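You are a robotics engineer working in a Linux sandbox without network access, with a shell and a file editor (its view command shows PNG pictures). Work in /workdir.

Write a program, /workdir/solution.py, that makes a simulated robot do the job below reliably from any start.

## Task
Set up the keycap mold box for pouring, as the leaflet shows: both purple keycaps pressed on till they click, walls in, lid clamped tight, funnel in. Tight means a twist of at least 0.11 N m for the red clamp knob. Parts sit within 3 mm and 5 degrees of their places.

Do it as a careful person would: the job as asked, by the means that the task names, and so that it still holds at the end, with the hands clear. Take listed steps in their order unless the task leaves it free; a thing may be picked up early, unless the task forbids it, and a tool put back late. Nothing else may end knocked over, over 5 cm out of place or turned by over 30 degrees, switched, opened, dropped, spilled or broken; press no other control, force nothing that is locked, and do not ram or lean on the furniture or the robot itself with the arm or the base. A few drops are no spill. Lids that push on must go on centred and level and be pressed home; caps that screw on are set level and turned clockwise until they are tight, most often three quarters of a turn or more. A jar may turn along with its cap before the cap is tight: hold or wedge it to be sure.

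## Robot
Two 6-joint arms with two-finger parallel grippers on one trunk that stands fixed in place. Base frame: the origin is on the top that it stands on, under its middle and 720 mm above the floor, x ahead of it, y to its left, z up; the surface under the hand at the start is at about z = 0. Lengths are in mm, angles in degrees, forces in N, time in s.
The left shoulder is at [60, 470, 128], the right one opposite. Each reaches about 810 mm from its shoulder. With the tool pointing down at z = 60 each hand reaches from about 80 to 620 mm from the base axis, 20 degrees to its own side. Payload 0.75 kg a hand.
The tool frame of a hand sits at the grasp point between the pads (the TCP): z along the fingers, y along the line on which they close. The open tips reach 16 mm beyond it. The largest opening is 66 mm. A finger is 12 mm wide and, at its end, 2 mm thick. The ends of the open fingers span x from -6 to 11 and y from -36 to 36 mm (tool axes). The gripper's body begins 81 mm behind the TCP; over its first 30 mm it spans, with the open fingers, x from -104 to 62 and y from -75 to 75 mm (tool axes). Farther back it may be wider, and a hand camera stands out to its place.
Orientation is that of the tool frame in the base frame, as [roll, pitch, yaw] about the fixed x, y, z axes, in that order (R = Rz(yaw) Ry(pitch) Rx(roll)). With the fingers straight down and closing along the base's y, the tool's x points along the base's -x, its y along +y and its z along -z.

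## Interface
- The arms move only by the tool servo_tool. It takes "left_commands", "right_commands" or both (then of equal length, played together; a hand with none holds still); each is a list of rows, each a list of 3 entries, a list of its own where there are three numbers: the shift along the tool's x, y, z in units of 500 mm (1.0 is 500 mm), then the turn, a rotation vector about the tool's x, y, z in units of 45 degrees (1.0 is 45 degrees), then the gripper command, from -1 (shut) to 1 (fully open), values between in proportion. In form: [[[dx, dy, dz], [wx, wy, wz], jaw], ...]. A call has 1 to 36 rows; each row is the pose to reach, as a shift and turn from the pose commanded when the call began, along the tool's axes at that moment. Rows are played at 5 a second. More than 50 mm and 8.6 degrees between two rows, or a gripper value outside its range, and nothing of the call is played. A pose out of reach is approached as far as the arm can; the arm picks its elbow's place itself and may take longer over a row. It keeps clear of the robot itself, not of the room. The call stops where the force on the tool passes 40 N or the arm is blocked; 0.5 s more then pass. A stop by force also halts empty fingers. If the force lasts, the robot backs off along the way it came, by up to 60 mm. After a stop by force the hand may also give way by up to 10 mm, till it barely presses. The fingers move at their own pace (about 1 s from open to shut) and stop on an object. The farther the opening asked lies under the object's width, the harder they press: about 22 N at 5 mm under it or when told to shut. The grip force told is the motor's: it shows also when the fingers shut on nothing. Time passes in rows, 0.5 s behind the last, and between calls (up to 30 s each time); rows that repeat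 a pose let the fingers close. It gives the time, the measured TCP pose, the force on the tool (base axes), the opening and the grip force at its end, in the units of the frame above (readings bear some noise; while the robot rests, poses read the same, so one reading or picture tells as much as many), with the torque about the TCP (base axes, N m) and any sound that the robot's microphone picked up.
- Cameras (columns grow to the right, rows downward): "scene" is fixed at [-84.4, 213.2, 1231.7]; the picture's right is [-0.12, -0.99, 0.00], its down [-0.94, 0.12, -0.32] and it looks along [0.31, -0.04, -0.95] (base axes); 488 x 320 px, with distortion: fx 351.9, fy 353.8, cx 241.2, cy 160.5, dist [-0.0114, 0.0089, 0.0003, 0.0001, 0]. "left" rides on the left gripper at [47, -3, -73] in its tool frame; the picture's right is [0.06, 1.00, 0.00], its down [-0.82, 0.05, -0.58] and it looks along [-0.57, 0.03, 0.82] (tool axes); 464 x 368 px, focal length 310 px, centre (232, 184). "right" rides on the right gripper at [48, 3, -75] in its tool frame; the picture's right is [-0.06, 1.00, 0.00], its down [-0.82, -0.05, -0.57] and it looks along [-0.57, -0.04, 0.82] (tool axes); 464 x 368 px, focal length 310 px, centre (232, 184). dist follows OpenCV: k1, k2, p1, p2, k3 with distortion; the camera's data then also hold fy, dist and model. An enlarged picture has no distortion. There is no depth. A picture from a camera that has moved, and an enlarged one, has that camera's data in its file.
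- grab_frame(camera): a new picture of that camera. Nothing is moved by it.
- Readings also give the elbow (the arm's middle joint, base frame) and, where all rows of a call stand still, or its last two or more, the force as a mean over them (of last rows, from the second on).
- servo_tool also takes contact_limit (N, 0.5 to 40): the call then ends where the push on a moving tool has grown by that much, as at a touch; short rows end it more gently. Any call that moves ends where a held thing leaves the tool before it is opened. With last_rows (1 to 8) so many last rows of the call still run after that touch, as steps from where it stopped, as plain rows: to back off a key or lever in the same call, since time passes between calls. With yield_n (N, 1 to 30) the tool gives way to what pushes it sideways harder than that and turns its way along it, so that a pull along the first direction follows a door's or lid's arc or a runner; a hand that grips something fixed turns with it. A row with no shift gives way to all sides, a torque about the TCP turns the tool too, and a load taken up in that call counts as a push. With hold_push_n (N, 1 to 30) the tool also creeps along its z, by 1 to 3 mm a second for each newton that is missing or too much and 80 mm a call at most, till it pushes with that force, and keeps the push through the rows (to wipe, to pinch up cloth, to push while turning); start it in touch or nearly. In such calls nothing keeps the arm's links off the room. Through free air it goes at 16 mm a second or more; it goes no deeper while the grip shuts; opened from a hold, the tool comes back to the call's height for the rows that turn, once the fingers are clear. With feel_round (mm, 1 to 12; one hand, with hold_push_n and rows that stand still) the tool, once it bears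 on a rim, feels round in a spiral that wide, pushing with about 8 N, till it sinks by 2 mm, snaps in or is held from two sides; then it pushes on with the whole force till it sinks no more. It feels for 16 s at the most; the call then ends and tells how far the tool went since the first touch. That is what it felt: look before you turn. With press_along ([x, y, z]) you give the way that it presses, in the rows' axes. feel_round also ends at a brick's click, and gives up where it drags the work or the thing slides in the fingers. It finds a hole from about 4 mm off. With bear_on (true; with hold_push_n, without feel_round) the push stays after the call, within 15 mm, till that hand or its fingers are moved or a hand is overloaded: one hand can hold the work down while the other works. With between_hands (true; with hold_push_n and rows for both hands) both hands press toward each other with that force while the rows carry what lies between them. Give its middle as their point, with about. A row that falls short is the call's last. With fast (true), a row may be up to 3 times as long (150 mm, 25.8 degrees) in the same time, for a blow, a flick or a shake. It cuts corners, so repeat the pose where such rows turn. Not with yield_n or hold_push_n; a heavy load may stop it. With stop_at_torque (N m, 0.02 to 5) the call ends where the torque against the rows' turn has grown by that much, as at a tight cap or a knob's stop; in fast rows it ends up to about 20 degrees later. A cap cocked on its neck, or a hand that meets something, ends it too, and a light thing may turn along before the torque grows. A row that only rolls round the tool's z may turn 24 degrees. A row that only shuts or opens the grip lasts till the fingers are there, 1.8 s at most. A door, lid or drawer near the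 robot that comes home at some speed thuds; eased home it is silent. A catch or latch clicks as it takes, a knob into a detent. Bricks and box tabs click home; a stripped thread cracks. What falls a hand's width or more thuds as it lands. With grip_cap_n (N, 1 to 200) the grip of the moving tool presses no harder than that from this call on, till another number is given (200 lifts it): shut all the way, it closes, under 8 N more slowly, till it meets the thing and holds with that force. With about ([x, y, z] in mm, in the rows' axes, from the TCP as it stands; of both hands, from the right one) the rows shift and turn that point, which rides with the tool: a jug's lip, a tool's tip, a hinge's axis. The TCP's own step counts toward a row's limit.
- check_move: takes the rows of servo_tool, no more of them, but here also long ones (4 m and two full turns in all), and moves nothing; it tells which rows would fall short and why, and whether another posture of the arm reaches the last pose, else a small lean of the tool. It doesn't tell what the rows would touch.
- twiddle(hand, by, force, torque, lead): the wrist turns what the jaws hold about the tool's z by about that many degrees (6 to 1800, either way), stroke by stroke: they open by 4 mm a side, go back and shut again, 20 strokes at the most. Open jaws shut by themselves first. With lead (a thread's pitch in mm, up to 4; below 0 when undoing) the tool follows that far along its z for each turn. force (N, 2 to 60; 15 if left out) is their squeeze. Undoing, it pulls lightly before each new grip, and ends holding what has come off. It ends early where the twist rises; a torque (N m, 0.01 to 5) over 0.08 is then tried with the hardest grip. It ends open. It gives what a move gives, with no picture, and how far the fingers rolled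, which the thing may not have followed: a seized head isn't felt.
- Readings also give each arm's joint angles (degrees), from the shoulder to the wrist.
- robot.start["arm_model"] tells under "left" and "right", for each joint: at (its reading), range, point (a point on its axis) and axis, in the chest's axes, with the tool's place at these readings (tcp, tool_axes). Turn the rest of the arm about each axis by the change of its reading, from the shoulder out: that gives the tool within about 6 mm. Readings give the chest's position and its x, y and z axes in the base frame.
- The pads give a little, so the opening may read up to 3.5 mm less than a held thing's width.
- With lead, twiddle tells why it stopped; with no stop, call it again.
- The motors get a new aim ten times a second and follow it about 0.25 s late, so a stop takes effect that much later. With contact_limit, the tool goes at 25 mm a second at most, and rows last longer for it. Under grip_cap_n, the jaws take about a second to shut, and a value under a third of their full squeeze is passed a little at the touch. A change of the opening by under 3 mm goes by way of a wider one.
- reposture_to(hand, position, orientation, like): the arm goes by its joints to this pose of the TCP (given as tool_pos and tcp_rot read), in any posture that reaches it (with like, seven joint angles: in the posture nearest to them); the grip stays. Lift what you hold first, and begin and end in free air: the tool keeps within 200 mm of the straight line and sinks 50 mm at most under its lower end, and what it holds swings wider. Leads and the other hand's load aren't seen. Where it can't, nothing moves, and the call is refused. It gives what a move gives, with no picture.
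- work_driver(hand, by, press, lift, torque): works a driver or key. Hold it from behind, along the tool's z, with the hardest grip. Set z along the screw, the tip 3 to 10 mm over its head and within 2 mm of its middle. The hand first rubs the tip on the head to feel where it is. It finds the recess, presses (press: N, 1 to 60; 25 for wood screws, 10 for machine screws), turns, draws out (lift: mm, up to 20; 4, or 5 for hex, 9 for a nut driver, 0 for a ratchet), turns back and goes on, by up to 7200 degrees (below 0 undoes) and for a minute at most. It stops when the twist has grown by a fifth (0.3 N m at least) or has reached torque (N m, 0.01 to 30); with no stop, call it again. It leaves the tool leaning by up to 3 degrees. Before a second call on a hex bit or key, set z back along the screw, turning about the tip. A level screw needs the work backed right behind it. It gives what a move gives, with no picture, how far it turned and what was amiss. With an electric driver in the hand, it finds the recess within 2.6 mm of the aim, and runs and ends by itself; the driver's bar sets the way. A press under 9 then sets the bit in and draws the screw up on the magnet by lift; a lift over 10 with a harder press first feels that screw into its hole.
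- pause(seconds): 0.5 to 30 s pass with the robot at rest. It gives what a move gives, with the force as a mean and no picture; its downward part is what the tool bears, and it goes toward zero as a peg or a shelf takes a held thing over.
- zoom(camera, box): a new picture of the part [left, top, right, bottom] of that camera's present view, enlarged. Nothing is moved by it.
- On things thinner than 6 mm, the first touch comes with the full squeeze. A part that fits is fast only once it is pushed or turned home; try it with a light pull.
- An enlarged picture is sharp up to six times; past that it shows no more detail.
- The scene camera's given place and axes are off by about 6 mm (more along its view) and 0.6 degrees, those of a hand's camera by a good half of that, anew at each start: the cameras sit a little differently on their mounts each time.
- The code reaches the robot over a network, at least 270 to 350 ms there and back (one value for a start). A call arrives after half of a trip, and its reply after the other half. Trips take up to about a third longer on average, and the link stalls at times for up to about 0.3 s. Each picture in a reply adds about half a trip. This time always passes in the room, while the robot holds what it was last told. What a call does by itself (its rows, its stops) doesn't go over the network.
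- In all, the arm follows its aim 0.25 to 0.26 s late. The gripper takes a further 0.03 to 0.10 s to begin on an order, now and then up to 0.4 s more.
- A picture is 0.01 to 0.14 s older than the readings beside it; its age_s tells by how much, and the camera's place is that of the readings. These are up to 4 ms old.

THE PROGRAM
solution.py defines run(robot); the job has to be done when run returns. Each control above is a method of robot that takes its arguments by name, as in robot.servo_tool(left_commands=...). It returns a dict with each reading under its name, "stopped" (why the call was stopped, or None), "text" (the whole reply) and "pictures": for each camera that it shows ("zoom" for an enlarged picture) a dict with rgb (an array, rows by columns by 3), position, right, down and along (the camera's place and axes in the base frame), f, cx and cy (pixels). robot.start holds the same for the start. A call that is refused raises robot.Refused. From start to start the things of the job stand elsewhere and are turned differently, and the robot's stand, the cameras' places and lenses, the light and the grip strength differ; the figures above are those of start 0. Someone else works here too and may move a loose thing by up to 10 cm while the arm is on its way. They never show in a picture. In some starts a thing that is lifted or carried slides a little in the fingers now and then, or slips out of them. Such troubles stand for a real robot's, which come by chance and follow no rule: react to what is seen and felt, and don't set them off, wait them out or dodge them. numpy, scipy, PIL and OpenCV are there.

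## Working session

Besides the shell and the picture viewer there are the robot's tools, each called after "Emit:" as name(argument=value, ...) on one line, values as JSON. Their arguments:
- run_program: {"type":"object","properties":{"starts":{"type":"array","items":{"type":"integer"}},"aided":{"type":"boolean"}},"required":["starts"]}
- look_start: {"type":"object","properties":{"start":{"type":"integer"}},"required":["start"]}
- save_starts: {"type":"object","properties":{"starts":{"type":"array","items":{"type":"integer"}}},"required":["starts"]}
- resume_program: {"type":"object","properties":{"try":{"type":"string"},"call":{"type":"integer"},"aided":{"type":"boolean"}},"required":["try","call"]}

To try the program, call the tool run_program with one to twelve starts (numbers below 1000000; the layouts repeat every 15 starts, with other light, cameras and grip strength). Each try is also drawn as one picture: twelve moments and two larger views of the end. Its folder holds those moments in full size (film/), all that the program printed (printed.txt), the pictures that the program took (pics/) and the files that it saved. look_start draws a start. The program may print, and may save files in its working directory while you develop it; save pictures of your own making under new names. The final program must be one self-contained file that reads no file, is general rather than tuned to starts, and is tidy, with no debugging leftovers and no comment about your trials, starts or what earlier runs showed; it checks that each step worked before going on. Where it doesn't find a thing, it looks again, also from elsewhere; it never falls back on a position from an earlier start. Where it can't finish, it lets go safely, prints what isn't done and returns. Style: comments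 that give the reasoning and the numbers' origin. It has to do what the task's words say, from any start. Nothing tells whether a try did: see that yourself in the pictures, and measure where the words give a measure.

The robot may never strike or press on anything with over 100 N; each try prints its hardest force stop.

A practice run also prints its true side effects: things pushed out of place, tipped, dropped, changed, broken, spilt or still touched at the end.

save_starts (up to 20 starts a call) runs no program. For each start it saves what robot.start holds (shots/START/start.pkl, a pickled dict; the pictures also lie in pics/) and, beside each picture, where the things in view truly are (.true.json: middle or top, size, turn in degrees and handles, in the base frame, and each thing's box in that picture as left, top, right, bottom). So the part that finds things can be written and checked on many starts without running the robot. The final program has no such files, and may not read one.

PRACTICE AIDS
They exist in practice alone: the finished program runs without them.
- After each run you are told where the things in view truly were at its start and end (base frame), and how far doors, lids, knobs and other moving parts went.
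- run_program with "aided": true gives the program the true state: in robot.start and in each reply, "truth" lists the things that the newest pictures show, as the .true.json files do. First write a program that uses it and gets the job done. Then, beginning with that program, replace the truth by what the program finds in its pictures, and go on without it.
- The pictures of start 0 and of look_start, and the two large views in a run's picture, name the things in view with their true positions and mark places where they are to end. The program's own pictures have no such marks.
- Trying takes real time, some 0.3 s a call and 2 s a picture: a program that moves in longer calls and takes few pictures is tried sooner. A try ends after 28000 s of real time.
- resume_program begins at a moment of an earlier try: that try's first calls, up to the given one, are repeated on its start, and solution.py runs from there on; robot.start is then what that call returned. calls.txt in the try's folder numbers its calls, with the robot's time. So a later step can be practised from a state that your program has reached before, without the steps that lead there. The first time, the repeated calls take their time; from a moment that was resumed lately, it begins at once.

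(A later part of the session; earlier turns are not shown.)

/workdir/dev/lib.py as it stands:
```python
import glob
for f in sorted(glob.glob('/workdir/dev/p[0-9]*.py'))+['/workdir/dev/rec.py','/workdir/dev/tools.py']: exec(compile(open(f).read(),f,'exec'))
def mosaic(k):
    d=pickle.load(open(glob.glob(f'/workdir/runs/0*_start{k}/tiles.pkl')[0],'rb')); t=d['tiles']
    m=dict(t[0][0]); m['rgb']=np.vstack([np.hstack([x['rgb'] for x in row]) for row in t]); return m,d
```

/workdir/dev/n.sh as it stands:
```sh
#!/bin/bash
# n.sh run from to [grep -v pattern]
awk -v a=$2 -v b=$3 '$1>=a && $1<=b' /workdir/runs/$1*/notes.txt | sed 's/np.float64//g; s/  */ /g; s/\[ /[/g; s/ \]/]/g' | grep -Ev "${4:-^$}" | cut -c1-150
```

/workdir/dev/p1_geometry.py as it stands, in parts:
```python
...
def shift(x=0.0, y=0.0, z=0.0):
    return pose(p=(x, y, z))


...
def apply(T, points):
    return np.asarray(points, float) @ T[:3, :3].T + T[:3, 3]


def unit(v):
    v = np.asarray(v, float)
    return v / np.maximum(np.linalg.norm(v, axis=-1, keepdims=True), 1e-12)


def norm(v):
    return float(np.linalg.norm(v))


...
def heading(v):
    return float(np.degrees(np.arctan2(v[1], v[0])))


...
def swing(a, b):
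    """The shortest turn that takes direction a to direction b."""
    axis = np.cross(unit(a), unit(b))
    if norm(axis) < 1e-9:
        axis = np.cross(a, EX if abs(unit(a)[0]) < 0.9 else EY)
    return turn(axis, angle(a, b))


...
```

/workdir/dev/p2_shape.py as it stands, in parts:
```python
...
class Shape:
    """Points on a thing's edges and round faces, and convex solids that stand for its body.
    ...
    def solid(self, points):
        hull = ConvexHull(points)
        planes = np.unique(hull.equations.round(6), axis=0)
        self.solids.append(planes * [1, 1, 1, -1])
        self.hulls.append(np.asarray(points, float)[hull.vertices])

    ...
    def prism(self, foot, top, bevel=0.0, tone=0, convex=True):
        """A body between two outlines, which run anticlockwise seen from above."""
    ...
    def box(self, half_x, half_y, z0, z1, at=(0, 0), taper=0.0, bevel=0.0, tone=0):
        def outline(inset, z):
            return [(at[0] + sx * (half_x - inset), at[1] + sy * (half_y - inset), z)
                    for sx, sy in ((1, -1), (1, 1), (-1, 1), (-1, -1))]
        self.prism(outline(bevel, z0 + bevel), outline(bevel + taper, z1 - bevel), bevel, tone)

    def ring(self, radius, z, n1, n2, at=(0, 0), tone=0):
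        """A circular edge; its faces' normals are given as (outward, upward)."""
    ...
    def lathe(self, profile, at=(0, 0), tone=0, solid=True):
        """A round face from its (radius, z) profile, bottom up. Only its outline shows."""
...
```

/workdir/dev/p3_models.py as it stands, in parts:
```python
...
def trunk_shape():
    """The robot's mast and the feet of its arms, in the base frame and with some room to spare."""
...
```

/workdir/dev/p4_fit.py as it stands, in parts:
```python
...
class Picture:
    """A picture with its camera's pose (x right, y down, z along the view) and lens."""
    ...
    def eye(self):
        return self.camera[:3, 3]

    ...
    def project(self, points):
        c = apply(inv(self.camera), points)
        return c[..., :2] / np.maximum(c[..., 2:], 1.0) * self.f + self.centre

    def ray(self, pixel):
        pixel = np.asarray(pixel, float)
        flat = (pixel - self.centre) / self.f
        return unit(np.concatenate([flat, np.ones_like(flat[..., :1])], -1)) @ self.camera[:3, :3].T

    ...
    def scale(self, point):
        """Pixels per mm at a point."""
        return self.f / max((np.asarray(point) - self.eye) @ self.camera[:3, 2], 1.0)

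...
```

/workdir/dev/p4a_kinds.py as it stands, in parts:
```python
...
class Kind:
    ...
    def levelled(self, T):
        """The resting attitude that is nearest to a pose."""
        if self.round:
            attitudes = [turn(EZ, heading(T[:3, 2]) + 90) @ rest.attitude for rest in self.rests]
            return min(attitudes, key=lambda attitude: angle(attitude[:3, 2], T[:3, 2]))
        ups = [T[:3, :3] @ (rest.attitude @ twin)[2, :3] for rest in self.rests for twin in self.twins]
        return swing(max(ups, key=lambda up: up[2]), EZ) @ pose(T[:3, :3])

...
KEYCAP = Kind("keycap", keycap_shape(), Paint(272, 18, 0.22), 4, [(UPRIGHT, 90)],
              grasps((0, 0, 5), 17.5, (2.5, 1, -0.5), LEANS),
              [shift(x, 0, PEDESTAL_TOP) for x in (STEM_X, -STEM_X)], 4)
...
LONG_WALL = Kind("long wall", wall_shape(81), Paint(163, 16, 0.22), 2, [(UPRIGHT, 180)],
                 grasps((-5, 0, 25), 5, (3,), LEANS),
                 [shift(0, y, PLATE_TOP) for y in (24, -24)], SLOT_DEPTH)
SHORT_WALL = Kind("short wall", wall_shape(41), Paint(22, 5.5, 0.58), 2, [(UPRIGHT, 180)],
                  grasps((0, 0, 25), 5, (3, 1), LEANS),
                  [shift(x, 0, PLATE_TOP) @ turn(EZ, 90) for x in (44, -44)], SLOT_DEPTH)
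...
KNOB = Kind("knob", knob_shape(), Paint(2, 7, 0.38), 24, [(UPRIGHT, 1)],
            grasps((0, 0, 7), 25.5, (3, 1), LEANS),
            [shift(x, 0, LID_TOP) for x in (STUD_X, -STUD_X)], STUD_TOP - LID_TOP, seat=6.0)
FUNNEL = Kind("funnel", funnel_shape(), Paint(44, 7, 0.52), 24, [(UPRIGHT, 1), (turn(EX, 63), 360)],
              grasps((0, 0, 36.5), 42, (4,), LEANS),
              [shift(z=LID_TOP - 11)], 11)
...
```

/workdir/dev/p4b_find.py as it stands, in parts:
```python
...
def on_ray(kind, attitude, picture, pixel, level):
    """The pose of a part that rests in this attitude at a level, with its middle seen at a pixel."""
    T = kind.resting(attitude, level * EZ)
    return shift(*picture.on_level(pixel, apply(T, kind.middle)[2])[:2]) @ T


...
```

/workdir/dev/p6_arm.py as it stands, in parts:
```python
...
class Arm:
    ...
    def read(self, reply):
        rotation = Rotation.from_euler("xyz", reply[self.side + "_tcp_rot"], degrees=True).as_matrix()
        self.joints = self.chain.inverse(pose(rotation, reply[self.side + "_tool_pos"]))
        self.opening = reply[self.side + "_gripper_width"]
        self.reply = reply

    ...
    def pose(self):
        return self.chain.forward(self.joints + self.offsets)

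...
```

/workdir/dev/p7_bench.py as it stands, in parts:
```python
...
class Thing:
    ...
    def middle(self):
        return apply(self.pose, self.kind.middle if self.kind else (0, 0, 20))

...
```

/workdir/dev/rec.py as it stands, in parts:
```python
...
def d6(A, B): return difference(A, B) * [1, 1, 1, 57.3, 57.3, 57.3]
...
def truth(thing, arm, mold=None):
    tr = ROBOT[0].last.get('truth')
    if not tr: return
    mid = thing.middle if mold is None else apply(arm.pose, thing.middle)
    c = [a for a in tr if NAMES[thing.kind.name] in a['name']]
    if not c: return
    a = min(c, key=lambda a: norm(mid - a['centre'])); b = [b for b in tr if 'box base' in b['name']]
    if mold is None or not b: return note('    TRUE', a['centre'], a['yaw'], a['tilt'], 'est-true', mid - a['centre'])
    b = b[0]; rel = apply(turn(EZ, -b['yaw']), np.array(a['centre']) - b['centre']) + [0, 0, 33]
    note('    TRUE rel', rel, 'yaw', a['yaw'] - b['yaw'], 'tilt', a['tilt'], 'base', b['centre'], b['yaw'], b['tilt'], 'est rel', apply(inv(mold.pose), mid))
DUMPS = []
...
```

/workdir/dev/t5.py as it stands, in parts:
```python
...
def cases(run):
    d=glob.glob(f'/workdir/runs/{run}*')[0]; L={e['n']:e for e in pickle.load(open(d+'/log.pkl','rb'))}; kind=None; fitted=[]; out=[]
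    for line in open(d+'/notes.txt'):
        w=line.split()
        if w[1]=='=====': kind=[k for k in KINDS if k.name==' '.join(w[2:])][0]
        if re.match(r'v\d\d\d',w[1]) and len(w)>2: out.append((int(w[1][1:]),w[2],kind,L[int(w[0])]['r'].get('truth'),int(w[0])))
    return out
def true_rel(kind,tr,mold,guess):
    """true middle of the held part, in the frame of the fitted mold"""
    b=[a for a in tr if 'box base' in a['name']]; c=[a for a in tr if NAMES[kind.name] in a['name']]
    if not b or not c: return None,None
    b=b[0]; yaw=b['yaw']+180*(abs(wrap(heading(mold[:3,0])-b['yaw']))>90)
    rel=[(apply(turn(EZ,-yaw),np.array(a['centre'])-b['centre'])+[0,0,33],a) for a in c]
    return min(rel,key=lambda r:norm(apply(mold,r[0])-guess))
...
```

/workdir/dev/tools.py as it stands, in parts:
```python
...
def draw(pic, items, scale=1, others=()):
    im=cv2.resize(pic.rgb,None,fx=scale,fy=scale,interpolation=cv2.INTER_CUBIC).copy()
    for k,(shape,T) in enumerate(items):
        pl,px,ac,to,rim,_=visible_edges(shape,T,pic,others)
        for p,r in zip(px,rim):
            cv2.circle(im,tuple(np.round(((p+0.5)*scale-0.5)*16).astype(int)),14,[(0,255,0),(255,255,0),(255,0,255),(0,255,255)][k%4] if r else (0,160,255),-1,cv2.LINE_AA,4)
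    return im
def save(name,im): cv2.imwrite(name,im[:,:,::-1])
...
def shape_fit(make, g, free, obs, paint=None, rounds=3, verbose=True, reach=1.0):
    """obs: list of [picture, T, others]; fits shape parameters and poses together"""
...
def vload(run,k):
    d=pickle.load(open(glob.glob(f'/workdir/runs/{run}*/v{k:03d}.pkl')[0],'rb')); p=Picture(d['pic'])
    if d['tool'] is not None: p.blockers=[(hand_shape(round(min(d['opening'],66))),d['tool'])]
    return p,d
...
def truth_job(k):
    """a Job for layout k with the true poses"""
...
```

View /workdir/pics/t.png

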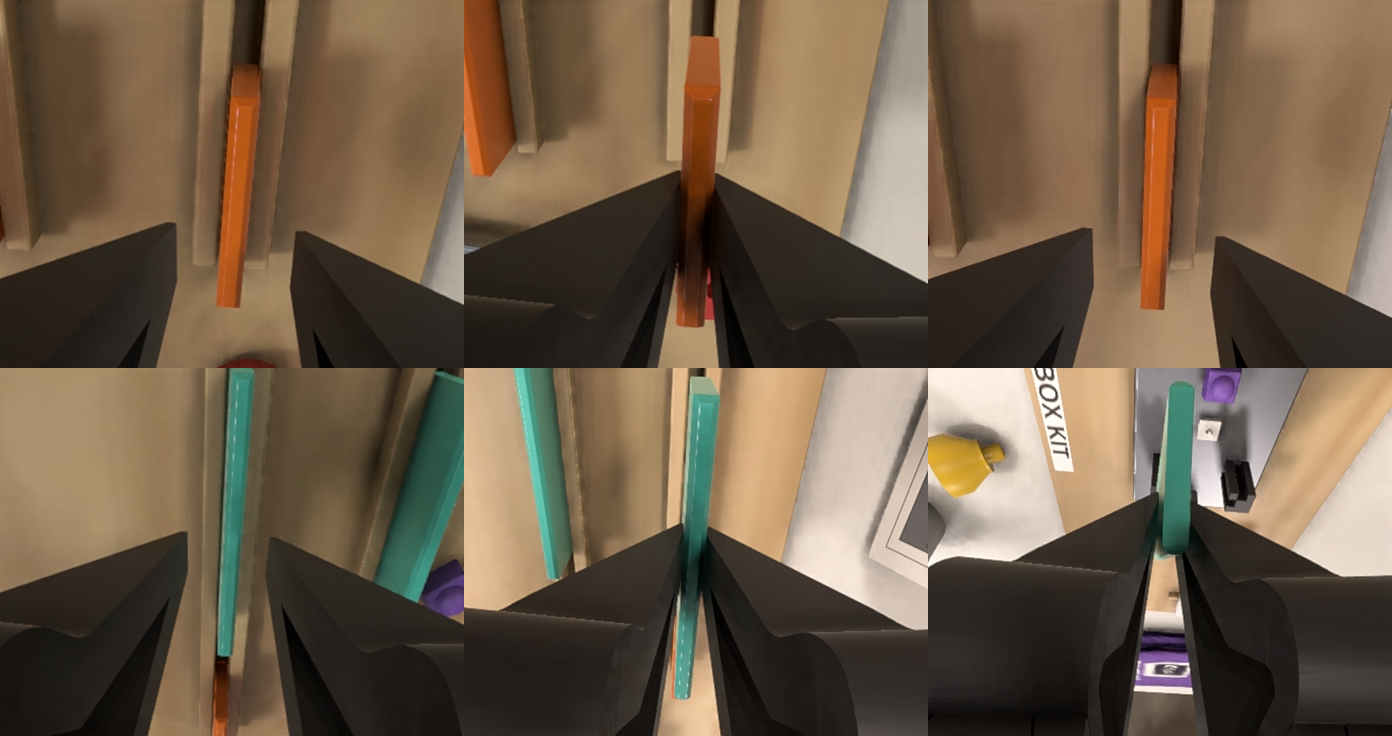

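```bash
cd /workdir/dev; cat > t6.py <<'E'
__name__='x'
exec(open('/workdir/dev/t5.py').read())
def wall(L):
    def make(a,b,c,ce):
        s=Shape(2,20); x=L/2+a
        o=lambda x,y,z:[(sx*x,sy*y,z) for sx,sy in ((1,-1),(1,1),(-1,1),(-1,-1))]
        s.prism(o(x,b,0),o(x,b,34-c),convex=False)
        s.edges=s.edges[~((abs(s.edges[:,2]-34+c)<1e-6))]
        t=Shape(2,20); t.prism(o(x,b,34-c),o(x-ce,b-c,34),convex=False)
        low=abs(t.edges[:,2]-34+c)<1e-6; n=t.edges[low,6:9].copy(); n[:,2]=0; t.edges[low,9:12]=unit(n); slant=abs(t.edges[:,5])>.1
        s.edges=np.vstack([s.edges,t.edges[~slant]]); s.solid(np.array(o(x,b,0)+o(x,b,34-c)+o(x-ce,b-c,34)))
        return s
    return make
for kind,L,Ls in ((SHORT_WALL,41,[(1,30),(1,39),(4,38),(4,47),(2,40)]),(LONG_WALL,81,[(1,11),(1,19),(4,18),(4,29),(2,9)])):
    obs=[]
    for r,k in Ls:
        p,d=vload('016_start%d'%r,k); T=d['items'][0]; T=on_ray(kind,kind.levelled(T),p,p.project(apply(T,kind.middle)),7); obs.append([p,T,(),T,(3,3,.8,.3,.3,5)])
    for run in ('016_start1','016_start4'):
        for k,what,kd,tr,n in cases(run):
            if what!='both' or kd is not kind or not tr: continue
            p,d=vload(run,k); M,H=d['items']; rel,a=true_rel(kind,tr,M,apply(H,kind.middle))
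            if rel[2]<50 or a['tilt']>1: continue
            att=swing(H[:3,2],M[:3,2])@pose(H[:3,:3]); T=shift(*(apply(M,rel)-apply(att,kind.middle)))@att; obs.append([p,T,(),T,(.7,.7,.7,1,1,1)])
    make=wall(L); g=dict(a=0,b=2.5,c=1.1,ce=1.1)
    g=shape_fit(make,g,list(g),obs,kind.paint,rounds=4,verbose=False,reach=1.2); g=shape_fit(make,g,list(g),obs,kind.paint,rounds=1)
    print(np.array([d6(o[1],o[3])[:3] for o in obs]).round(1).T)
    ims=[draw(o[0],[(make(**g),o[1])],2)[:, 230:700] for o in (obs[0],obs[6],obs[-1])]
    save(f'/workdir/pics/t{L}.png',np.hstack(ims))
E
OMP_NUM_THREADS=1 python3 t6.py
```

```text
[0.93, 0.9, 0.92, 0.87, 0.9, 0.92, 0.91, 0.93, 0.71, 0.7, 0.81, 0.82, 0.64, 0.81, 0.87, 0.86] rms 0.28 {'a': -0.3, 'b': 2.49, 'c': 1.22, 'ce': 0.8}
sd {'a': 0.03, 'b': 0.01, 'c': 0.03, 'ce': 0.04}
[[ 0.   0.  -0.  -0.  -0.1 -0.4  0.1  0.3 -0.9 -0.5  0.4  0.1  0.6  0.8  0.6  0.1]
 [ 0.  -1.4 -0.8 -0.9 -0.5  0.2 -0.1 -0.1 -0.3 -0.4 -0.6 -1.1  0.  -0.7 -0.2 -0.2]
 [-1.2 -1.  -0.  -0.2 -0.1  0.1  0.3  0.6 -0.2 -0.1  0.5  0.4 -0.   0.5  0.6  0.4]]
[0.89, 0.9, 0.94, 0.89, 0.95, 0.91, 0.91, 0.9, 0.79, 0.78, 0.89, 0.92, 0.9, 0.87, 0.88, 0.88, 0.88, 0.86, 0.88, 0.88, 0.87] rms 0.29 {'a': 0.43, 'b': 2.48, 'c': 1.16, 'ce': 1.07}
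sd {'a': 0.04, 'b': 0.01, 'c': 0.02, 'ce': 0.05}
[[-0.5  0.   0.   0.   0.2 -0.   0.3 -0.3 -0.2 -0.5 -0.7 -0.2 -0.6  0.8  0.5  0.2  0.1  0.  -0.3  0.3  0.1]
 [-0.4 -0.8 -0.3  0.6 -0.8 -0.6 -0.7 -0.1 -0.1 -1.  -0.8 -0.7 -0.3 -0.3 -0.2  0.1  0.3 -0.5  0.   0.5 -0.2]
 [-0.6 -0.8 -0.1 -0.6 -0.5 -0.5 -0.2  1.3  0.5  0.9  1.7  1.   1.1  0.  -0.1  0.2 -0.5  0.5  0.6 -0.3  0.7]]
```

View /workdir/pics/t41.png

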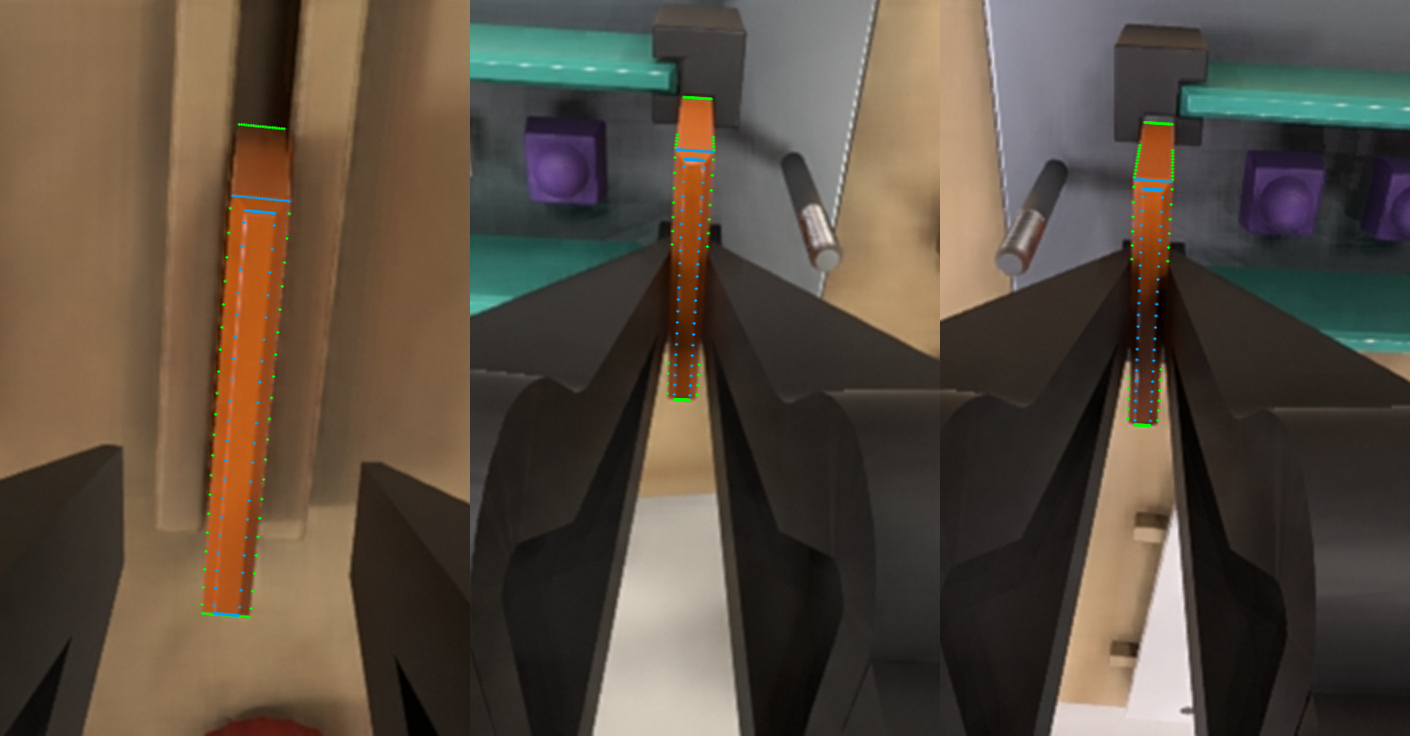

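```bash
cd /workdir; ls pics | head -40; ls runs/002_start1/pics runs/003_start0/pics | head -50
```

```text
a4.png
a4b.png
all_scene.png
fb0.png
fb1.png
fb2.png
fb3.png
fb4.png
fing.png
m.png
m2.png
parts.png
r.png
s0.png
s1.png
s2.png
s3.png
s4.png
s5.png
s6.png
s7.png
sheet.png
t.png
t41.png
t81.png
runs/002_start1/pics:
000_left.json
000_left.png
000_right.json
000_right.png
000_scene.json
000_scene.png

runs/003_start0/pics:
000_left.json
000_left.png
000_right.json
000_right.png
000_scene.json
000_scene.png
001_zoom.json
001_zoom.png
003_left.json
003_left.png
004_zoom.json
004_zoom.png
005_zoom.json
005_zoom.png
006_zoom.json
006_zoom.png
007_zoom.json
007_zoom.png
008_zoom.json
008_zoom.png
```

```bash
cd /workdir; python3 - <<'E'
import cv2,glob,numpy as np
ims=[cv2.resize(cv2.imread(f),(464,368)) for f in sorted(glob.glob('runs/003_start0/pics/00[4-8]_zoom.png'))+['runs/003_start0/pics/003_left.png']]
cv2.imwrite('pics/t.png',np.vstack([np.hstack(ims[:3]),np.hstack(ims[3:])]))
E
```

```text
(no output)
```

View /workdir/pics/t.png

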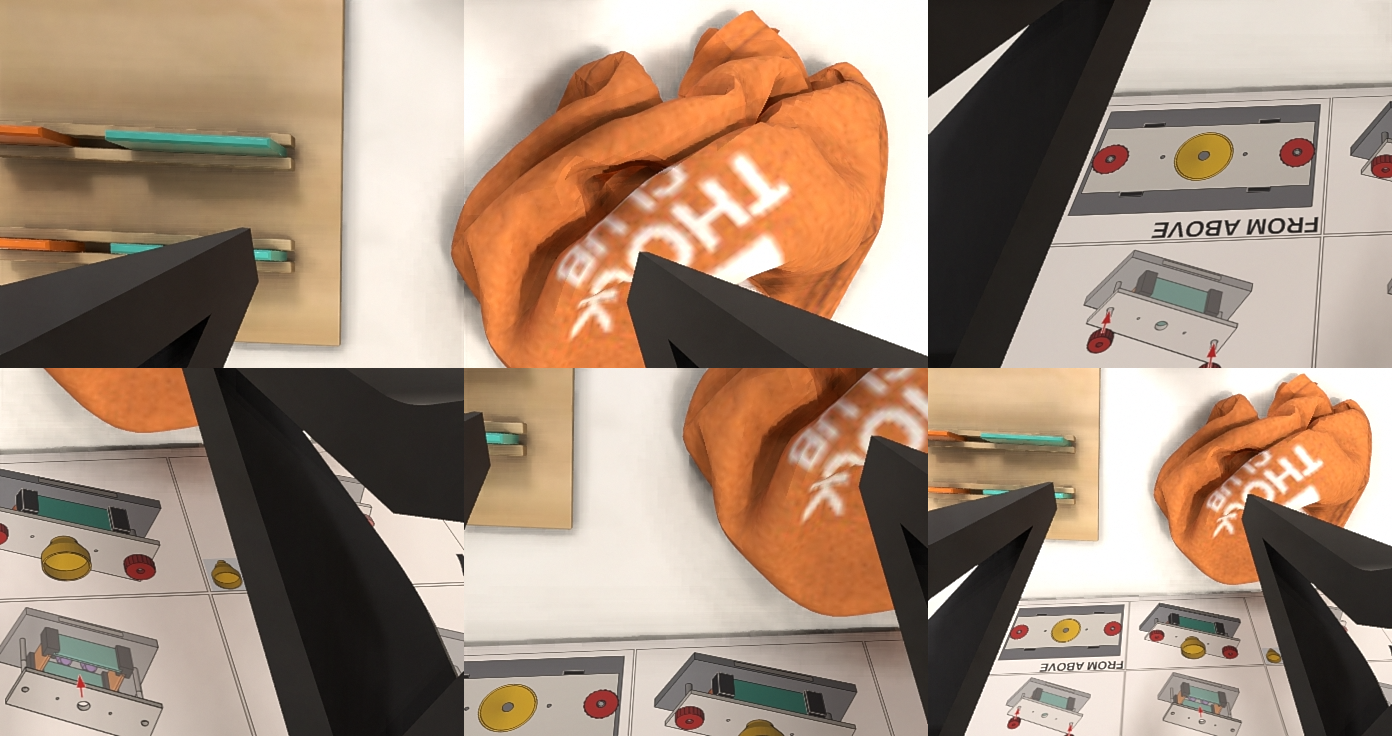

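View /workdir/runs/003_start0/pics/001_zoom.png

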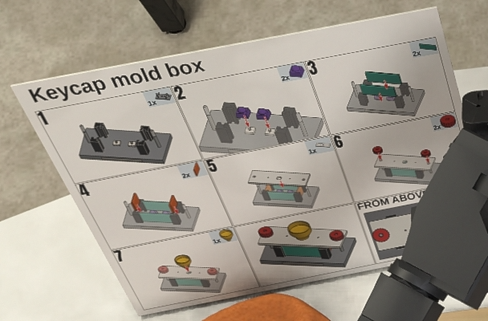

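```bash
cd /workdir/dev; ./n.sh 016_start1 340 600 "level|free|v0.. |mold|in hand|lined" | grep -A1 -E "stroke|turned|more|STOP" | grep -v "^--" | sed 's/ est rel.*//; s/TRUE rel//; s/base/b/' | awk '{ if ($2 ~ /^\[/) {$1=""; printf "%s\n",$0} else printf "%s",$0 }' | cut -c1-170 | head -60
cat > t7.py <<'E'
exec(open('/workdir/dev/lib.py').read())
for k in range(15):
    J=truth_job(k)
    if J.mold is None: print(k,'no mold'); continue
    st=apply(J.mold.pose,[(68,0,0),(-68,0,0)])[:,:2]
    print(k,J.mold.pose[:2,3].round(),round(heading(J.mold.pose[:3,0])),'studs to mast',np.linalg.norm(st,axis=1).round(),'to shoulders',np.linalg.norm(st-(60,470),axis=1).round(),np.linalg.norm(st-(60,-470),axis=1).round(),[(t.kind.name[:3],*t.middle[:2].round().astype(int).tolist()) for t in J.loose if t.kind in (KEYCAP,KNOB,FUNNEL)])
E
python3 t7.py
```

```text
343 stroke 1 23.6 [0.0, 0.05, 0.05] [68.59 0.55 66.] yaw -222.0 tilt 0 b [243.0, 149.0, 40.0] 82.0 0
345 turned 638.88 [-0.08, -0.13, 0.1] [] [67.74 -0.58 65.] yaw -183.0 tilt 0 b [243.0, 150.0, 40.0] 82.0 0
350 stroke 2 24.1 [0.02, 0.08, 0.0] [67.74 -0.58 65.] yaw -183.0 tilt 0 b [243.0, 150.0, 40.0] 82.0 0
352 turned 958.87 [0.36, 0.03, -0.01] [] [67.74 -0.58 64.] yaw -146.0 tilt 0 b [243.0, 150.0, 40.0] 82.0 0
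357 stroke 3 23.9 [0.13, 0.04, 0.05] [67.74 -0.58 64.] yaw -147.0 tilt 0 b [243.0, 150.0, 40.0] 82.0 0
359 turned 1278.58 [0.05, -0.14, -0.01] [] [67.6 0.41 63.] yaw -109.0 tilt 0 b [243.0, 150.0, 40.0] 82.0 0
364 stroke 4 24.3 [-0.2, -0.07, -0.01] [67.6 0.41 63.] yaw -109.0 tilt 0 b [243.0, 150.0, 40.0] 82.0 0
366 turned 1598.3 [-0.18, -0.25, 0.11] [] [67.6 0.41 62.] yaw -71.0 tilt 0 b [243.0, 150.0, 40.0] 82.0 0
371 stroke 5 24.4 [-0.17, -0.03, 0.03] [67.6 0.41 62.] yaw -72.0 tilt 0 b [243.0, 150.0, 40.0] 82.0 0
373 turned 1918.44 [-0.21, -0.19, 0.05] [] [68.47 0.35 61.] yaw -35.0 tilt 0 b [243.0, 150.0, 40.0] 83.0 0
378 stroke 6 24.8 [-0.15, 0.05, -0.01] [68.47 0.35 61.] yaw -35.0 tilt 0 b [243.0, 150.0, 40.0] 83.0 0
380 STOP stopped in row 3 (left hand): the torque grew by the amount asked; the commanded pose is now the measured one380 turned 2105.56 [-0.26, -0.16, -0.29] [] [67.74 0
382 more -30.52 -27.38 [0.4, 0.06, 0.09] [] [67.74 0.6 61.] yaw -216.0 tilt 0 b [243.0, 150.0, 40.0] 81.0 0
384 more -33.52 -29.05 [-0.06, -0.11, 0.4] [] [67.74 0.6 61.] yaw -216.0 tilt 0 b [243.0, 150.0, 40.0] 81.0 0
386 more -36.52 -32.32 [-0.06, -0.15, 0.35] [] [67.74 0.6 61.] yaw -217.0 tilt 0 b [243.0, 150.0, 40.0] 81.0 0
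388 more -39.52 -35.75 [-0.19, -0.27, 0.3] [] [67.74 0.6 61.] yaw -218.0 tilt 0 b [243.0, 150.0, 40.0] 81.0 0
390 more -42.52 -38.65 [-0.11, -0.24, 0.3] [] [67.74 0.6 61.] yaw -218.0 tilt 0 b [243.0, 150.0, 40.0] 81.0 0
392 more -45.52 -42.29 [-0.1, 0.03, 0.14] [] [67.74 0.6 61.] yaw -218.0 tilt 0 b [243.0, 150.0, 40.0] 81.0 0
394 more -48.52 -45.2 [-0.1, -0.06, 0.16] [] [67.74 0.6 61.] yaw -218.0 tilt 0 b [243.0, 150.0, 40.0] 81.0 0
396 more -51.52 -48.37 [0.25, -0.09, 0.16] [] [67.74 0.6 61.] yaw -218.0 tilt 0 b [243.0, 150.0, 40.0] 81.0 0
398 more -54.52 -50.84 [0.21, 0.03, 0.22] [] [67.74 0.6 61.] yaw -219.0 tilt 0 b [243.0, 150.0, 40.0] 81.0 0
400 more -57.52 -52.78 [0.0, 0.06, 0.4] [] [67.74 0.6 61.] yaw -219.0 tilt 0 b [243.0, 150.0, 40.0] 81.0 0
455 stroke 0 24.0 [-0.22, -0.14, -0.08] [-67.9 0.38 67.] yaw 88.0 tilt 0 b [243.0, 150.0, 40.0] 81.0 0
457 turned 319.59 [-0.25, -0.36, 0.0] [] [-68.59 -0.55 66.] yaw -233.0 tilt 0 b [240.0, 150.0, 40.0] 82.0 0
462 stroke 1 24.1 [-0.15, 0.17, -0.01] [-68.59 -0.55 66.] yaw -233.0 tilt 0 b [240.0, 150.0, 40.0] 82.0 0
464 turned 638.93 [0.38, -0.02, 0.02] [] [-67.48 -0.22 65.] yaw -196.0 tilt 0 b [239.0, 149.0, 40.0] 83.0 0
469 stroke 2 24.1 [0.05, -0.01, 0.02] [-67.48 -0.22 65.] yaw -196.0 tilt 0 b [239.0, 149.0, 40.0] 83.0 0
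471 turned 958.29 [-0.04, -0.16, 0.07] [] [-67.6 0.77 64.] yaw -159.0 tilt 0 b [240.0, 149.0, 40.0] 83.0 0
476 stroke 3 24.3 [0.24, 0.18, -0.07] [-67.6 0.77 64.] yaw -158.0 tilt 0 b [240.0, 149.0, 40.0] 83.0 0
478 turned 1277.86 [0.2, -0.1, 0.03] [] [-67.46 -1.4 63.] yaw -120.0 tilt 0 b [239.0, 149.0, 40.0] 82.0 0
483 stroke 4 24.7 [0.14, 0.17, -0.04] [-67.46 -1.4 63.] yaw -120.0 tilt 0 b [239.0, 149.0, 40.0] 82.0 0
485 turned 1597.33 [0.32, -0.04, 0.05] [] [-67.46 -1.4 63.] yaw -82.0 tilt 0 b [239.0, 149.0, 40.0] 82.0 0
490 stroke 5 24.6 [0.29, 0.19, 0.0] [-67.46 -1.4 62.] yaw -81.0 tilt 0 b [239.0, 149.0, 40.0] 82.0 0
492 turned 1916.47 [0.24, -0.1, 0.07] [] [-67.6 -0.41 62.] yaw -41.0 tilt 0 b [240.0, 149.0, 40.0] 82.0 0
497 stroke 6 24.8 [0.32, 0.18, -0.03] [-67.46 -1.4 61.] yaw -41.0 tilt 0 b [239.0, 149.0, 40.0] 82.0 0
499 turned 2234.18 [0.41, -0.07, 0.29] [] [-67.6 0.77 61.] yaw 1.0 tilt 0 b [238.0, 149.0, 40.0] 83.0 0
504 stroke 7 24.4 [0.23, 0.33, -0.07] [-67.48 -0.22 61.] yaw 2.0 tilt 0 b [238.0, 149.0, 40.0] 83.0 0
505 STOP stopped in row 8 (left hand): the torque grew by the amount asked; the commanded pose is now the measured one505 turned 2289.46 [0.22, 0.28, -0.05] [] [-67.74 0.
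507 more 101.59 102.91 [-0.02, -0.02, 0.07] [] [-67.74 0.58 60.] yaw -38.0 tilt 0 b [239.0, 149.0, 40.0] 82.0 0
509 more 98.59 99.92 [-0.32, -0.2, 0.08] [] [-67.74 0.58 60.] yaw -41.0 tilt 0 b [239.0, 149.0, 40.0] 82.0 0
511 more 95.59 98.04 [-0.01, -0.17, 0.3] [] [-67.74 0.58 60.] yaw -43.0 tilt 0 b [239.0, 149.0, 40.0] 82.0 0
513 more 92.59 94.57 [-0.08, -0.14, 0.18] [] [-68.44 0.96 60.] yaw -43.0 tilt 0 b [244.0, 150.0, 40.0] 79.0 0
515 more 89.59 92.04 [0.02, 0.13, 0.22] [] [-68.88 -0.68 60.] yaw -43.0 tilt 0 b [247.0, 151.0, 40.0] 76.0 0
517 more 86.59 89.09 [-0.23, -0.13, 0.26] [] [-67.71 -0.83 60.] yaw -43.0 tilt 0 b [251.0, 151.0, 41.0] 73.0 0
519 more 83.59 86.27 [0.11, -0.12, 0.28] [] [-68.62 -0.36 60.] yaw -43.0 tilt 0 b [255.0, 151.0, 41.0] 71.0 0
521 more 80.59 83.48 [0.18, -0.01, 0.31] [] [-68.7 -0.8 60.] yaw -43.0 tilt 0 b [259.0, 151.0, 41.0] 68.0 0
523 more 77.59 80.46 [0.27, 0.03, 0.34] [] [-67.12 -0.4 60.] yaw -43.0 tilt 0 b [263.0, 147.0, 40.0] 65.0 0
525 more 74.59 77.04 [-0.31, 0.0, 0.3] [] [-68.41 -1.27 60.] yaw -43.0 tilt 0 b [267.0, 147.0, 40.0] 62.0 0
0 [189.  39.] 103 studs to mast [203. 206.] to shoulders [382. 518.] [586. 466.] [('fun', 233, -150), ('key', 399, 240), ('kno', 357, 109), ('key', 348, 203), ('kno', 150, 225)]
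1 [243. 150.] 82 studs to mast [333. 248.] to shoulders [318. 424.] [714. 579.] [('fun', 359, 99), ('key', 360, 344), ('kno', 176, 26), ('key', 433, 190), ('kno', 340, 217)]
2 [275. 140.] -90 studs to mast [284. 345.] to shoulders [452. 339.] [583. 711.] [('fun', 116, 79), ('kno', 233, 256), ('key', 467, 204), ('kno', 400, 177)]
3 [201. -51.] 0 studs to mast [274. 142.] to shoulders [561. 526.] [468. 425.] [('fun', 148, -154), ('key', 267, 339), ('kno', 397, -256), ('key', 159, 247), ('kno', 96, 25)]
4 [307. 119.] 6 studs to mast [395. 264.] to shoulders [466. 401.] [674. 609.] [('fun', 151, 148), ('key', 91, 279), ('kno', 167, -133), ('key', 363, 225), ('kno', 460, 179)]
5 [142. 171.] -98 studs to mast [168. 282.] to shoulders [373. 249.] [578. 714.] [('fun', 263, 152), ('key', 178, 450), ('kno', 248, 262), ('key', 183, 504), ('kno', 396, 162)]
6 [107. 215.] 80 studs to mast [306. 176.] to shoulders [197. 324.] [754. 619.] [('fun', 139, -122), ('key', 403, 145), ('kno', 309, 168), ('key', 320, 467), ('kno', 79, 40)]
7 [224.  78.] 14 studs to mast [305. 170.] to shoulders [440. 420.] [610. 541.] [('fun', 209, -113), ('key', 275, 412), ('kno', 235, 216), ('key', 301, 457), ('kno', 363, 54)]
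8 [160. 141.] 170 studs to mast [179. 261.] to shoulders [319. 380.] [624. 622.] [('fun', 378, 145), ('key', 232, 264), ('kno', 169, -24), ('kno', 206, -183)]
9 [284. 123.] -91 studs to mast [288. 343.] to shoulders [471. 359.] [570. 698.] [('fun', 200, 57), ('key', 358, 58), ('kno', 117, 24), ('key', 396, 413), ('kno', 263, -65)]
10 [159.   1.] -5 studs to mast [227.  92.] to shoulders [503. 464.] [494. 478.] [('fun', 382, 160), ('key', 180, 174), ('kno', 127, -127), ('key', 67, 277), ('kno', 242, -179)]
11 [139. 234.] -104 studs to mast [208. 338.] to shoulders [308. 195.] [641. 776.] [('fun', 154, -190), ('key', 341, 344), ('kno', 222, 93), ('key', 219, -10), ('kno', 358, 64)]
12 [194.  27.] -15 studs to mast [260. 136.] to shoulders [502. 431.] [519. 519.] [('fun', 127, -108), ('key', 355, 127), ('kno', 379, 49), ('key', 310, -30), ('kno', 214, -78)]
13 [148. 136.] -85 studs to mast [168. 248.] to shoulders [413. 279.] [546. 679.] [('fun', 130, -7), ('key', 366, 479), ('kno', 367, 200), ('key', 189, 426), ('kno', 226, -95)]
14 [230. 199.] -90 studs to mast [265. 352.] to shoulders [379. 265.] [625. 756.] [('fun', 131, 210), ('key', 417, 223), ('kno', 67, 104), ('key', 201, 504), ('kno', 340, -25)]
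```

```bash
cd /workdir/dev; python3 - <<'E'
exec(open('lib.py').read())
import glob
print(glob.glob('/workdir/runs/011_start5/*'))
p,d=vload('011_start5',0)
tr=trunk_shape(); im=p.rgb.copy()
for h in tr.hulls:
    for q in p.project(h): cv2.circle(im,tuple(int(v) for v in q),2,(255,0,0),-1)
save('../pics/t.png',cv2.resize(im,None,fx=1.4,fy=1.4))
E
```

```text
['/workdir/runs/011_start5/film', '/workdir/runs/011_start5/calls.txt', '/workdir/runs/011_start5/solution.py', '/workdir/runs/011_start5/tiles.pkl', '/workdir/runs/011_start5/printed.txt', '/workdir/runs/011_start5/pics', '/workdir/runs/011_start5/log.pkl', '/workdir/runs/011_start5/film.png']Traceback (most recent call last):
  File "<stdin>", line 4, in <module>
  File "/workdir/dev/tools.py", line 43, in vload
    d=pickle.load(open(glob.glob(f'/workdir/runs/{run}*/v{k:03d}.pkl')[0],'rb')); p=Picture(d['pic'])
                       ~~~~~~~~~~~~~~~~~~~~~~~~~~~~~~~~~~~~~~~~~~~~~~~^^^
IndexError: list index out of range
```

View /workdir/pics/t.png

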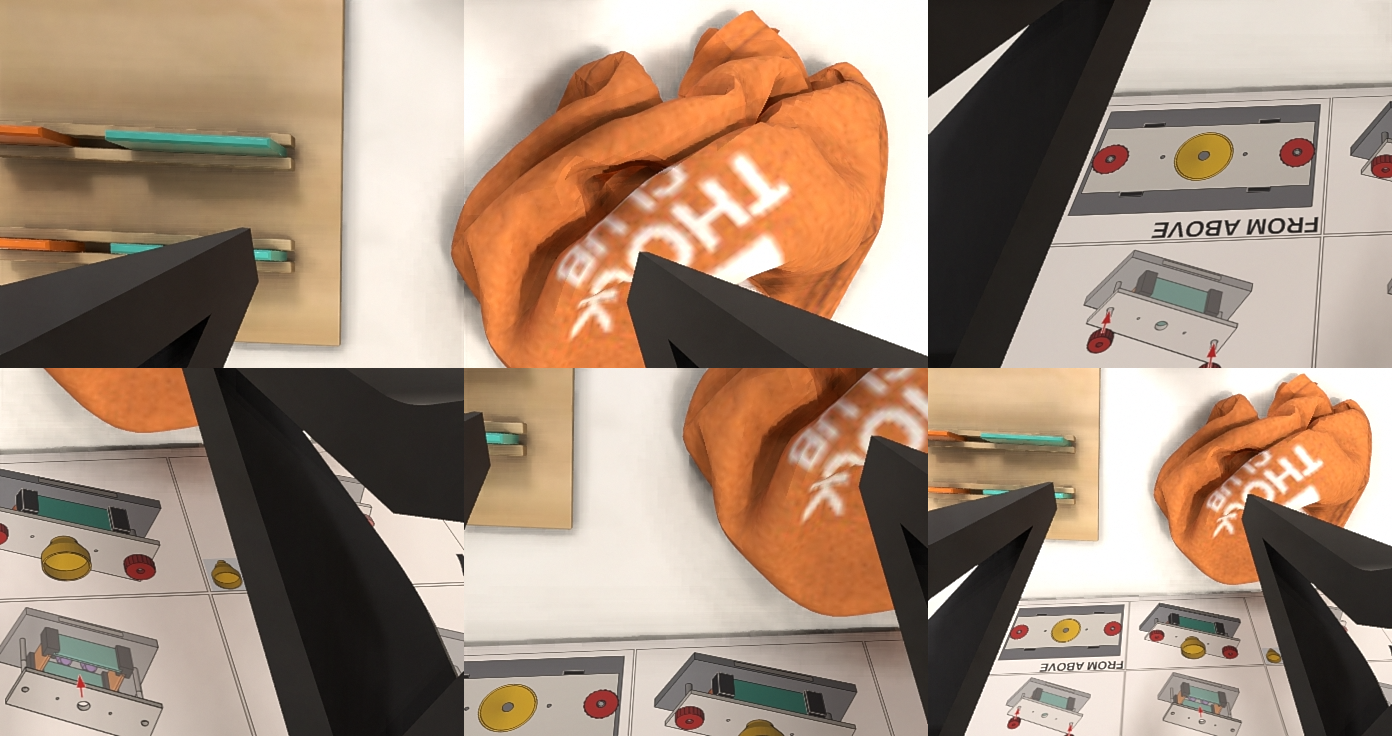

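```bash
cd /workdir/dev; python3 - <<'E'
exec(open('lib.py').read())
m,d=mosaic(5); p=Picture(m)
tr=trunk_shape(); im=p.rgb.copy()
for h in tr.hulls:
    for q in p.project(h): cv2.circle(im,tuple(int(v) for v in q),2,(255,0,0),-1)
print(im.shape)
save('../pics/t.png',im[200:,250:1250])
E
```

```text
(963, 1464, 3)
```

View /workdir/pics/t.png

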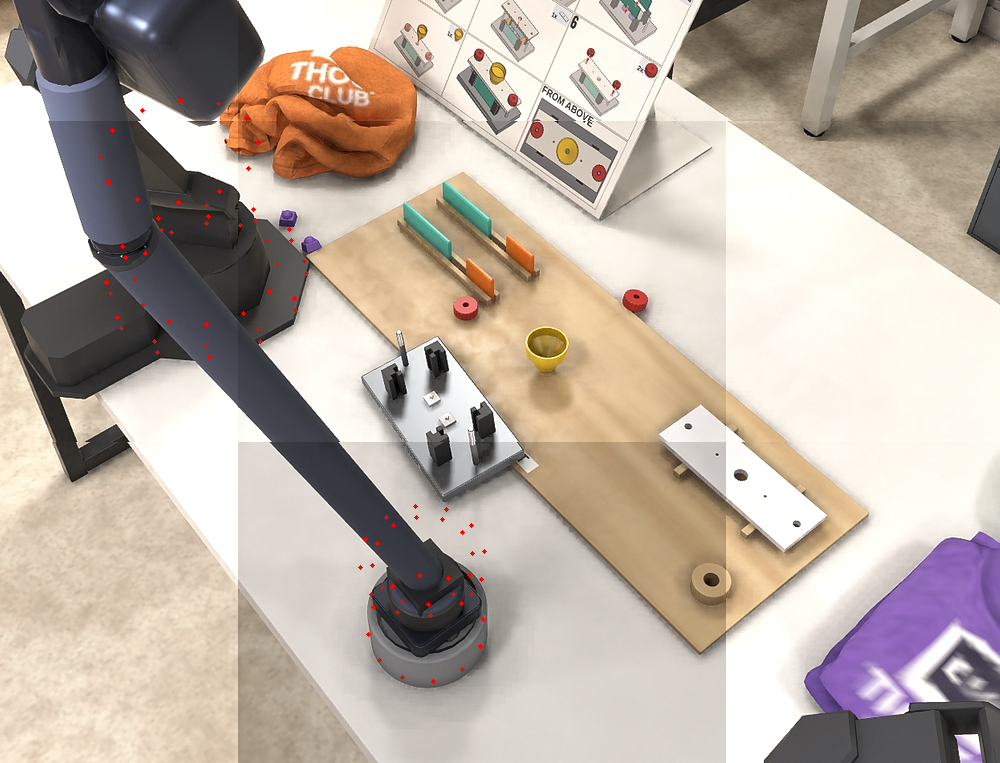

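```bash
cd /workdir/dev; python3 - <<'E'
exec(open('lib.py').read())
ims=[]
for k in (0,3,5,6,10,12):
    S=pickle.load(open(f'/workdir/shots/{k}/start.pkl','rb')); p=Picture(S['pictures']['scene']); im=p.rgb.copy()
    print(k,p.eye,p.camera[:3,2])
    for q in p.project([(0,0,z) for z in range(0,900,100)]): cv2.circle(im,tuple(int(v) for v in q),2,(255,0,0),-1)
    for q in p.project([(p.eye[0],p.eye[1],0)]): cv2.circle(im,tuple(int(v) for v in q),3,(0,255,0),-1)
    ims.append(im)
save('../pics/t.png',np.vstack([np.hstack(ims[:3]),np.hstack(ims[3:])]))
print([k for k in S if k not in ('pictures',)])
E
```

```text
0 [ -84.4  213.2 1231.7] [ 0.31 -0.04 -0.95]
3 [ -96.6   18.9 1091.6] [ 0.3   0.07 -0.95]
5 [-300.6 -442.3  998. ] [ 0.43  0.54 -0.73]
6 [-160.9  131.8 1257.9] [ 0.25  0.01 -0.97]
10 [ -98.   163.3 1081. ] [ 0.36  0.02 -0.93]
12 [ -30.8  148.2 1111.3] [ 0.2   0.03 -0.98]
['stopped', 'text', 'time', 'left_tool_pos', 'left_tcp_rot', 'left_wrist_force', 'left_torque', 'left_gripper_width', 'left_grip_force', 'left_joint angles', 'left_elbow', 'right_tool_pos', 'right_tcp_rot', 'right_wrist_force', 'right_torque', 'right_gripper_width', 'right_grip_force', 'right_joint angles', 'right_elbow', 'chest position', 'chest axes', 'arm_model']
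```

View /workdir/pics/t.png

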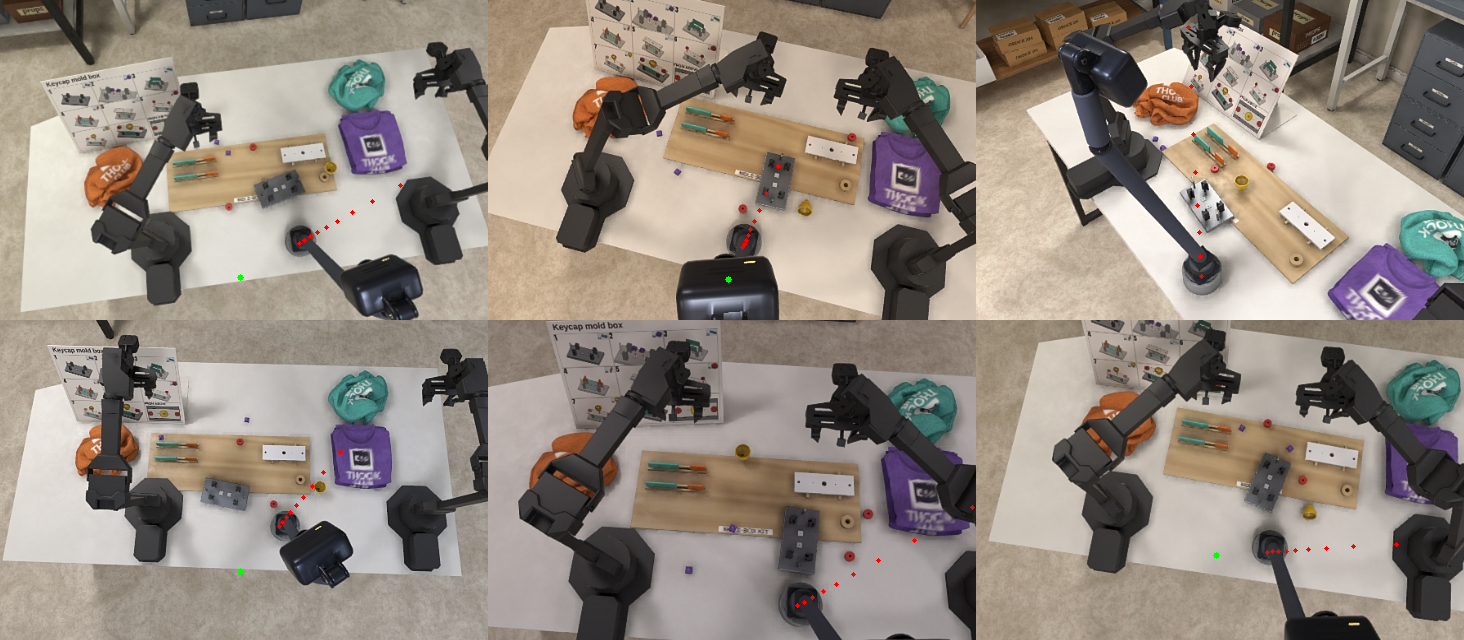

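```bash
cd /workdir/dev; python3 - <<'E'
exec(open('lib.py').read())
m,d=mosaic(5); p=Picture(m)
def ony(px):
    r=p.ray(np.array(px,float)+(250,200)); return p.eye+r*(-p.eye[1]/r[1])
for px in [(428,575),(300,440),(120,258),(75,80),(430,545),(428,600)]: q=ony(px); print(px,q,p.scale(q))
s=Shape(2); s.lathe([(47,0),(47,40)]); s.ring(47,0,(1,0),(0,-1)); s.ring(47,40,(1,0),(0,1)); s.box(30,30,50,60); s.ring(28,80,(1,0),(0,1))
im=draw(p,[(s,np.eye(4))],3)[3*700:3*900,3*580:3*780]
# hand camera views of the pedestal
best=[]
for f in sorted(glob.glob('/workdir/runs/016_start*/v*.pkl')):
    d=pickle.load(open(f,'rb')); q=Picture(d['pic'])
    if d['tool'] is not None:
        px=q.project(np.array([(0,0,60.)]))[0]; dep=(np.array([0,0,60.])-q.eye)@q.camera[:3,2]
        if dep>50 and np.all(px>30) and np.all(px<q.size-30): best.append((round(dep),f,px.round()))
print(sorted(best)[:6])
ims=[im]
for _,f,_ in sorted(best)[:1]:
    q=Picture(pickle.load(open(f,'rb'))['pic']); ims.append(cv2.resize(draw(q,[(s,np.eye(4))],2),(756,600)))
save('../pics/t.png',np.hstack(ims))
E
```

```text
(428, 575) [ 4.27  0.   81.54] 1.2265354811380846
(300, 440) [-88.9    0.   345.29] 1.5798883717463001
(120, 258) [-167.34   -0.    559.62] 2.0667021324433117
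(75, 80) [-164.79    0.    665.82] 2.3588289387377137
(430, 545) [  7.59  -0.   123.86] 1.2623138725733818
(428, 600) [ 3.05  0.   42.47] 1.1943801290399432
[]
```

View /workdir/pics/t.png

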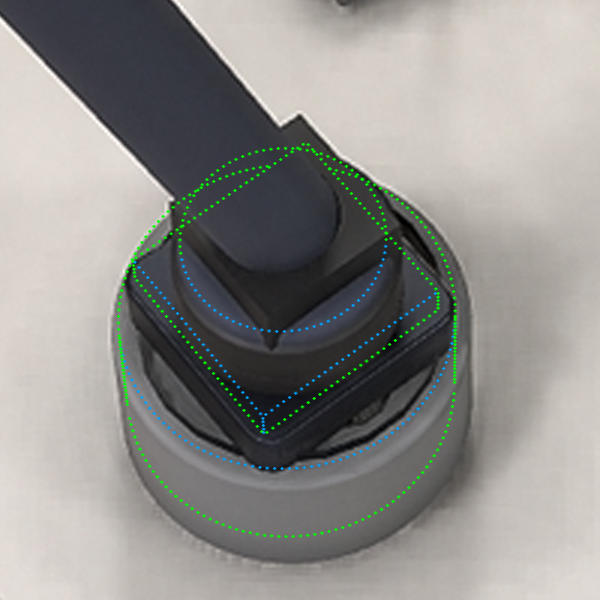

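```bash
cd /workdir/dev; python3 - <<'E'
exec(open('lib.py').read())
ims=[]
for r,k in ((1,52),(1,53),(4,63),(1,55),(1,60),(1,74)):
    try: p,d=vload('016_start%d'%r,k); ims.append(p.rgb); print(d['text'])
    except Exception as e: ims.append(ims[0]*0)
save('../pics/t.png',np.vstack([np.hstack(ims[:3]),np.hstack(ims[3:])]))
E
```

```text
close 0.54
held
close 0.57
both 0.92
knob [0.92]
both 0.84
```

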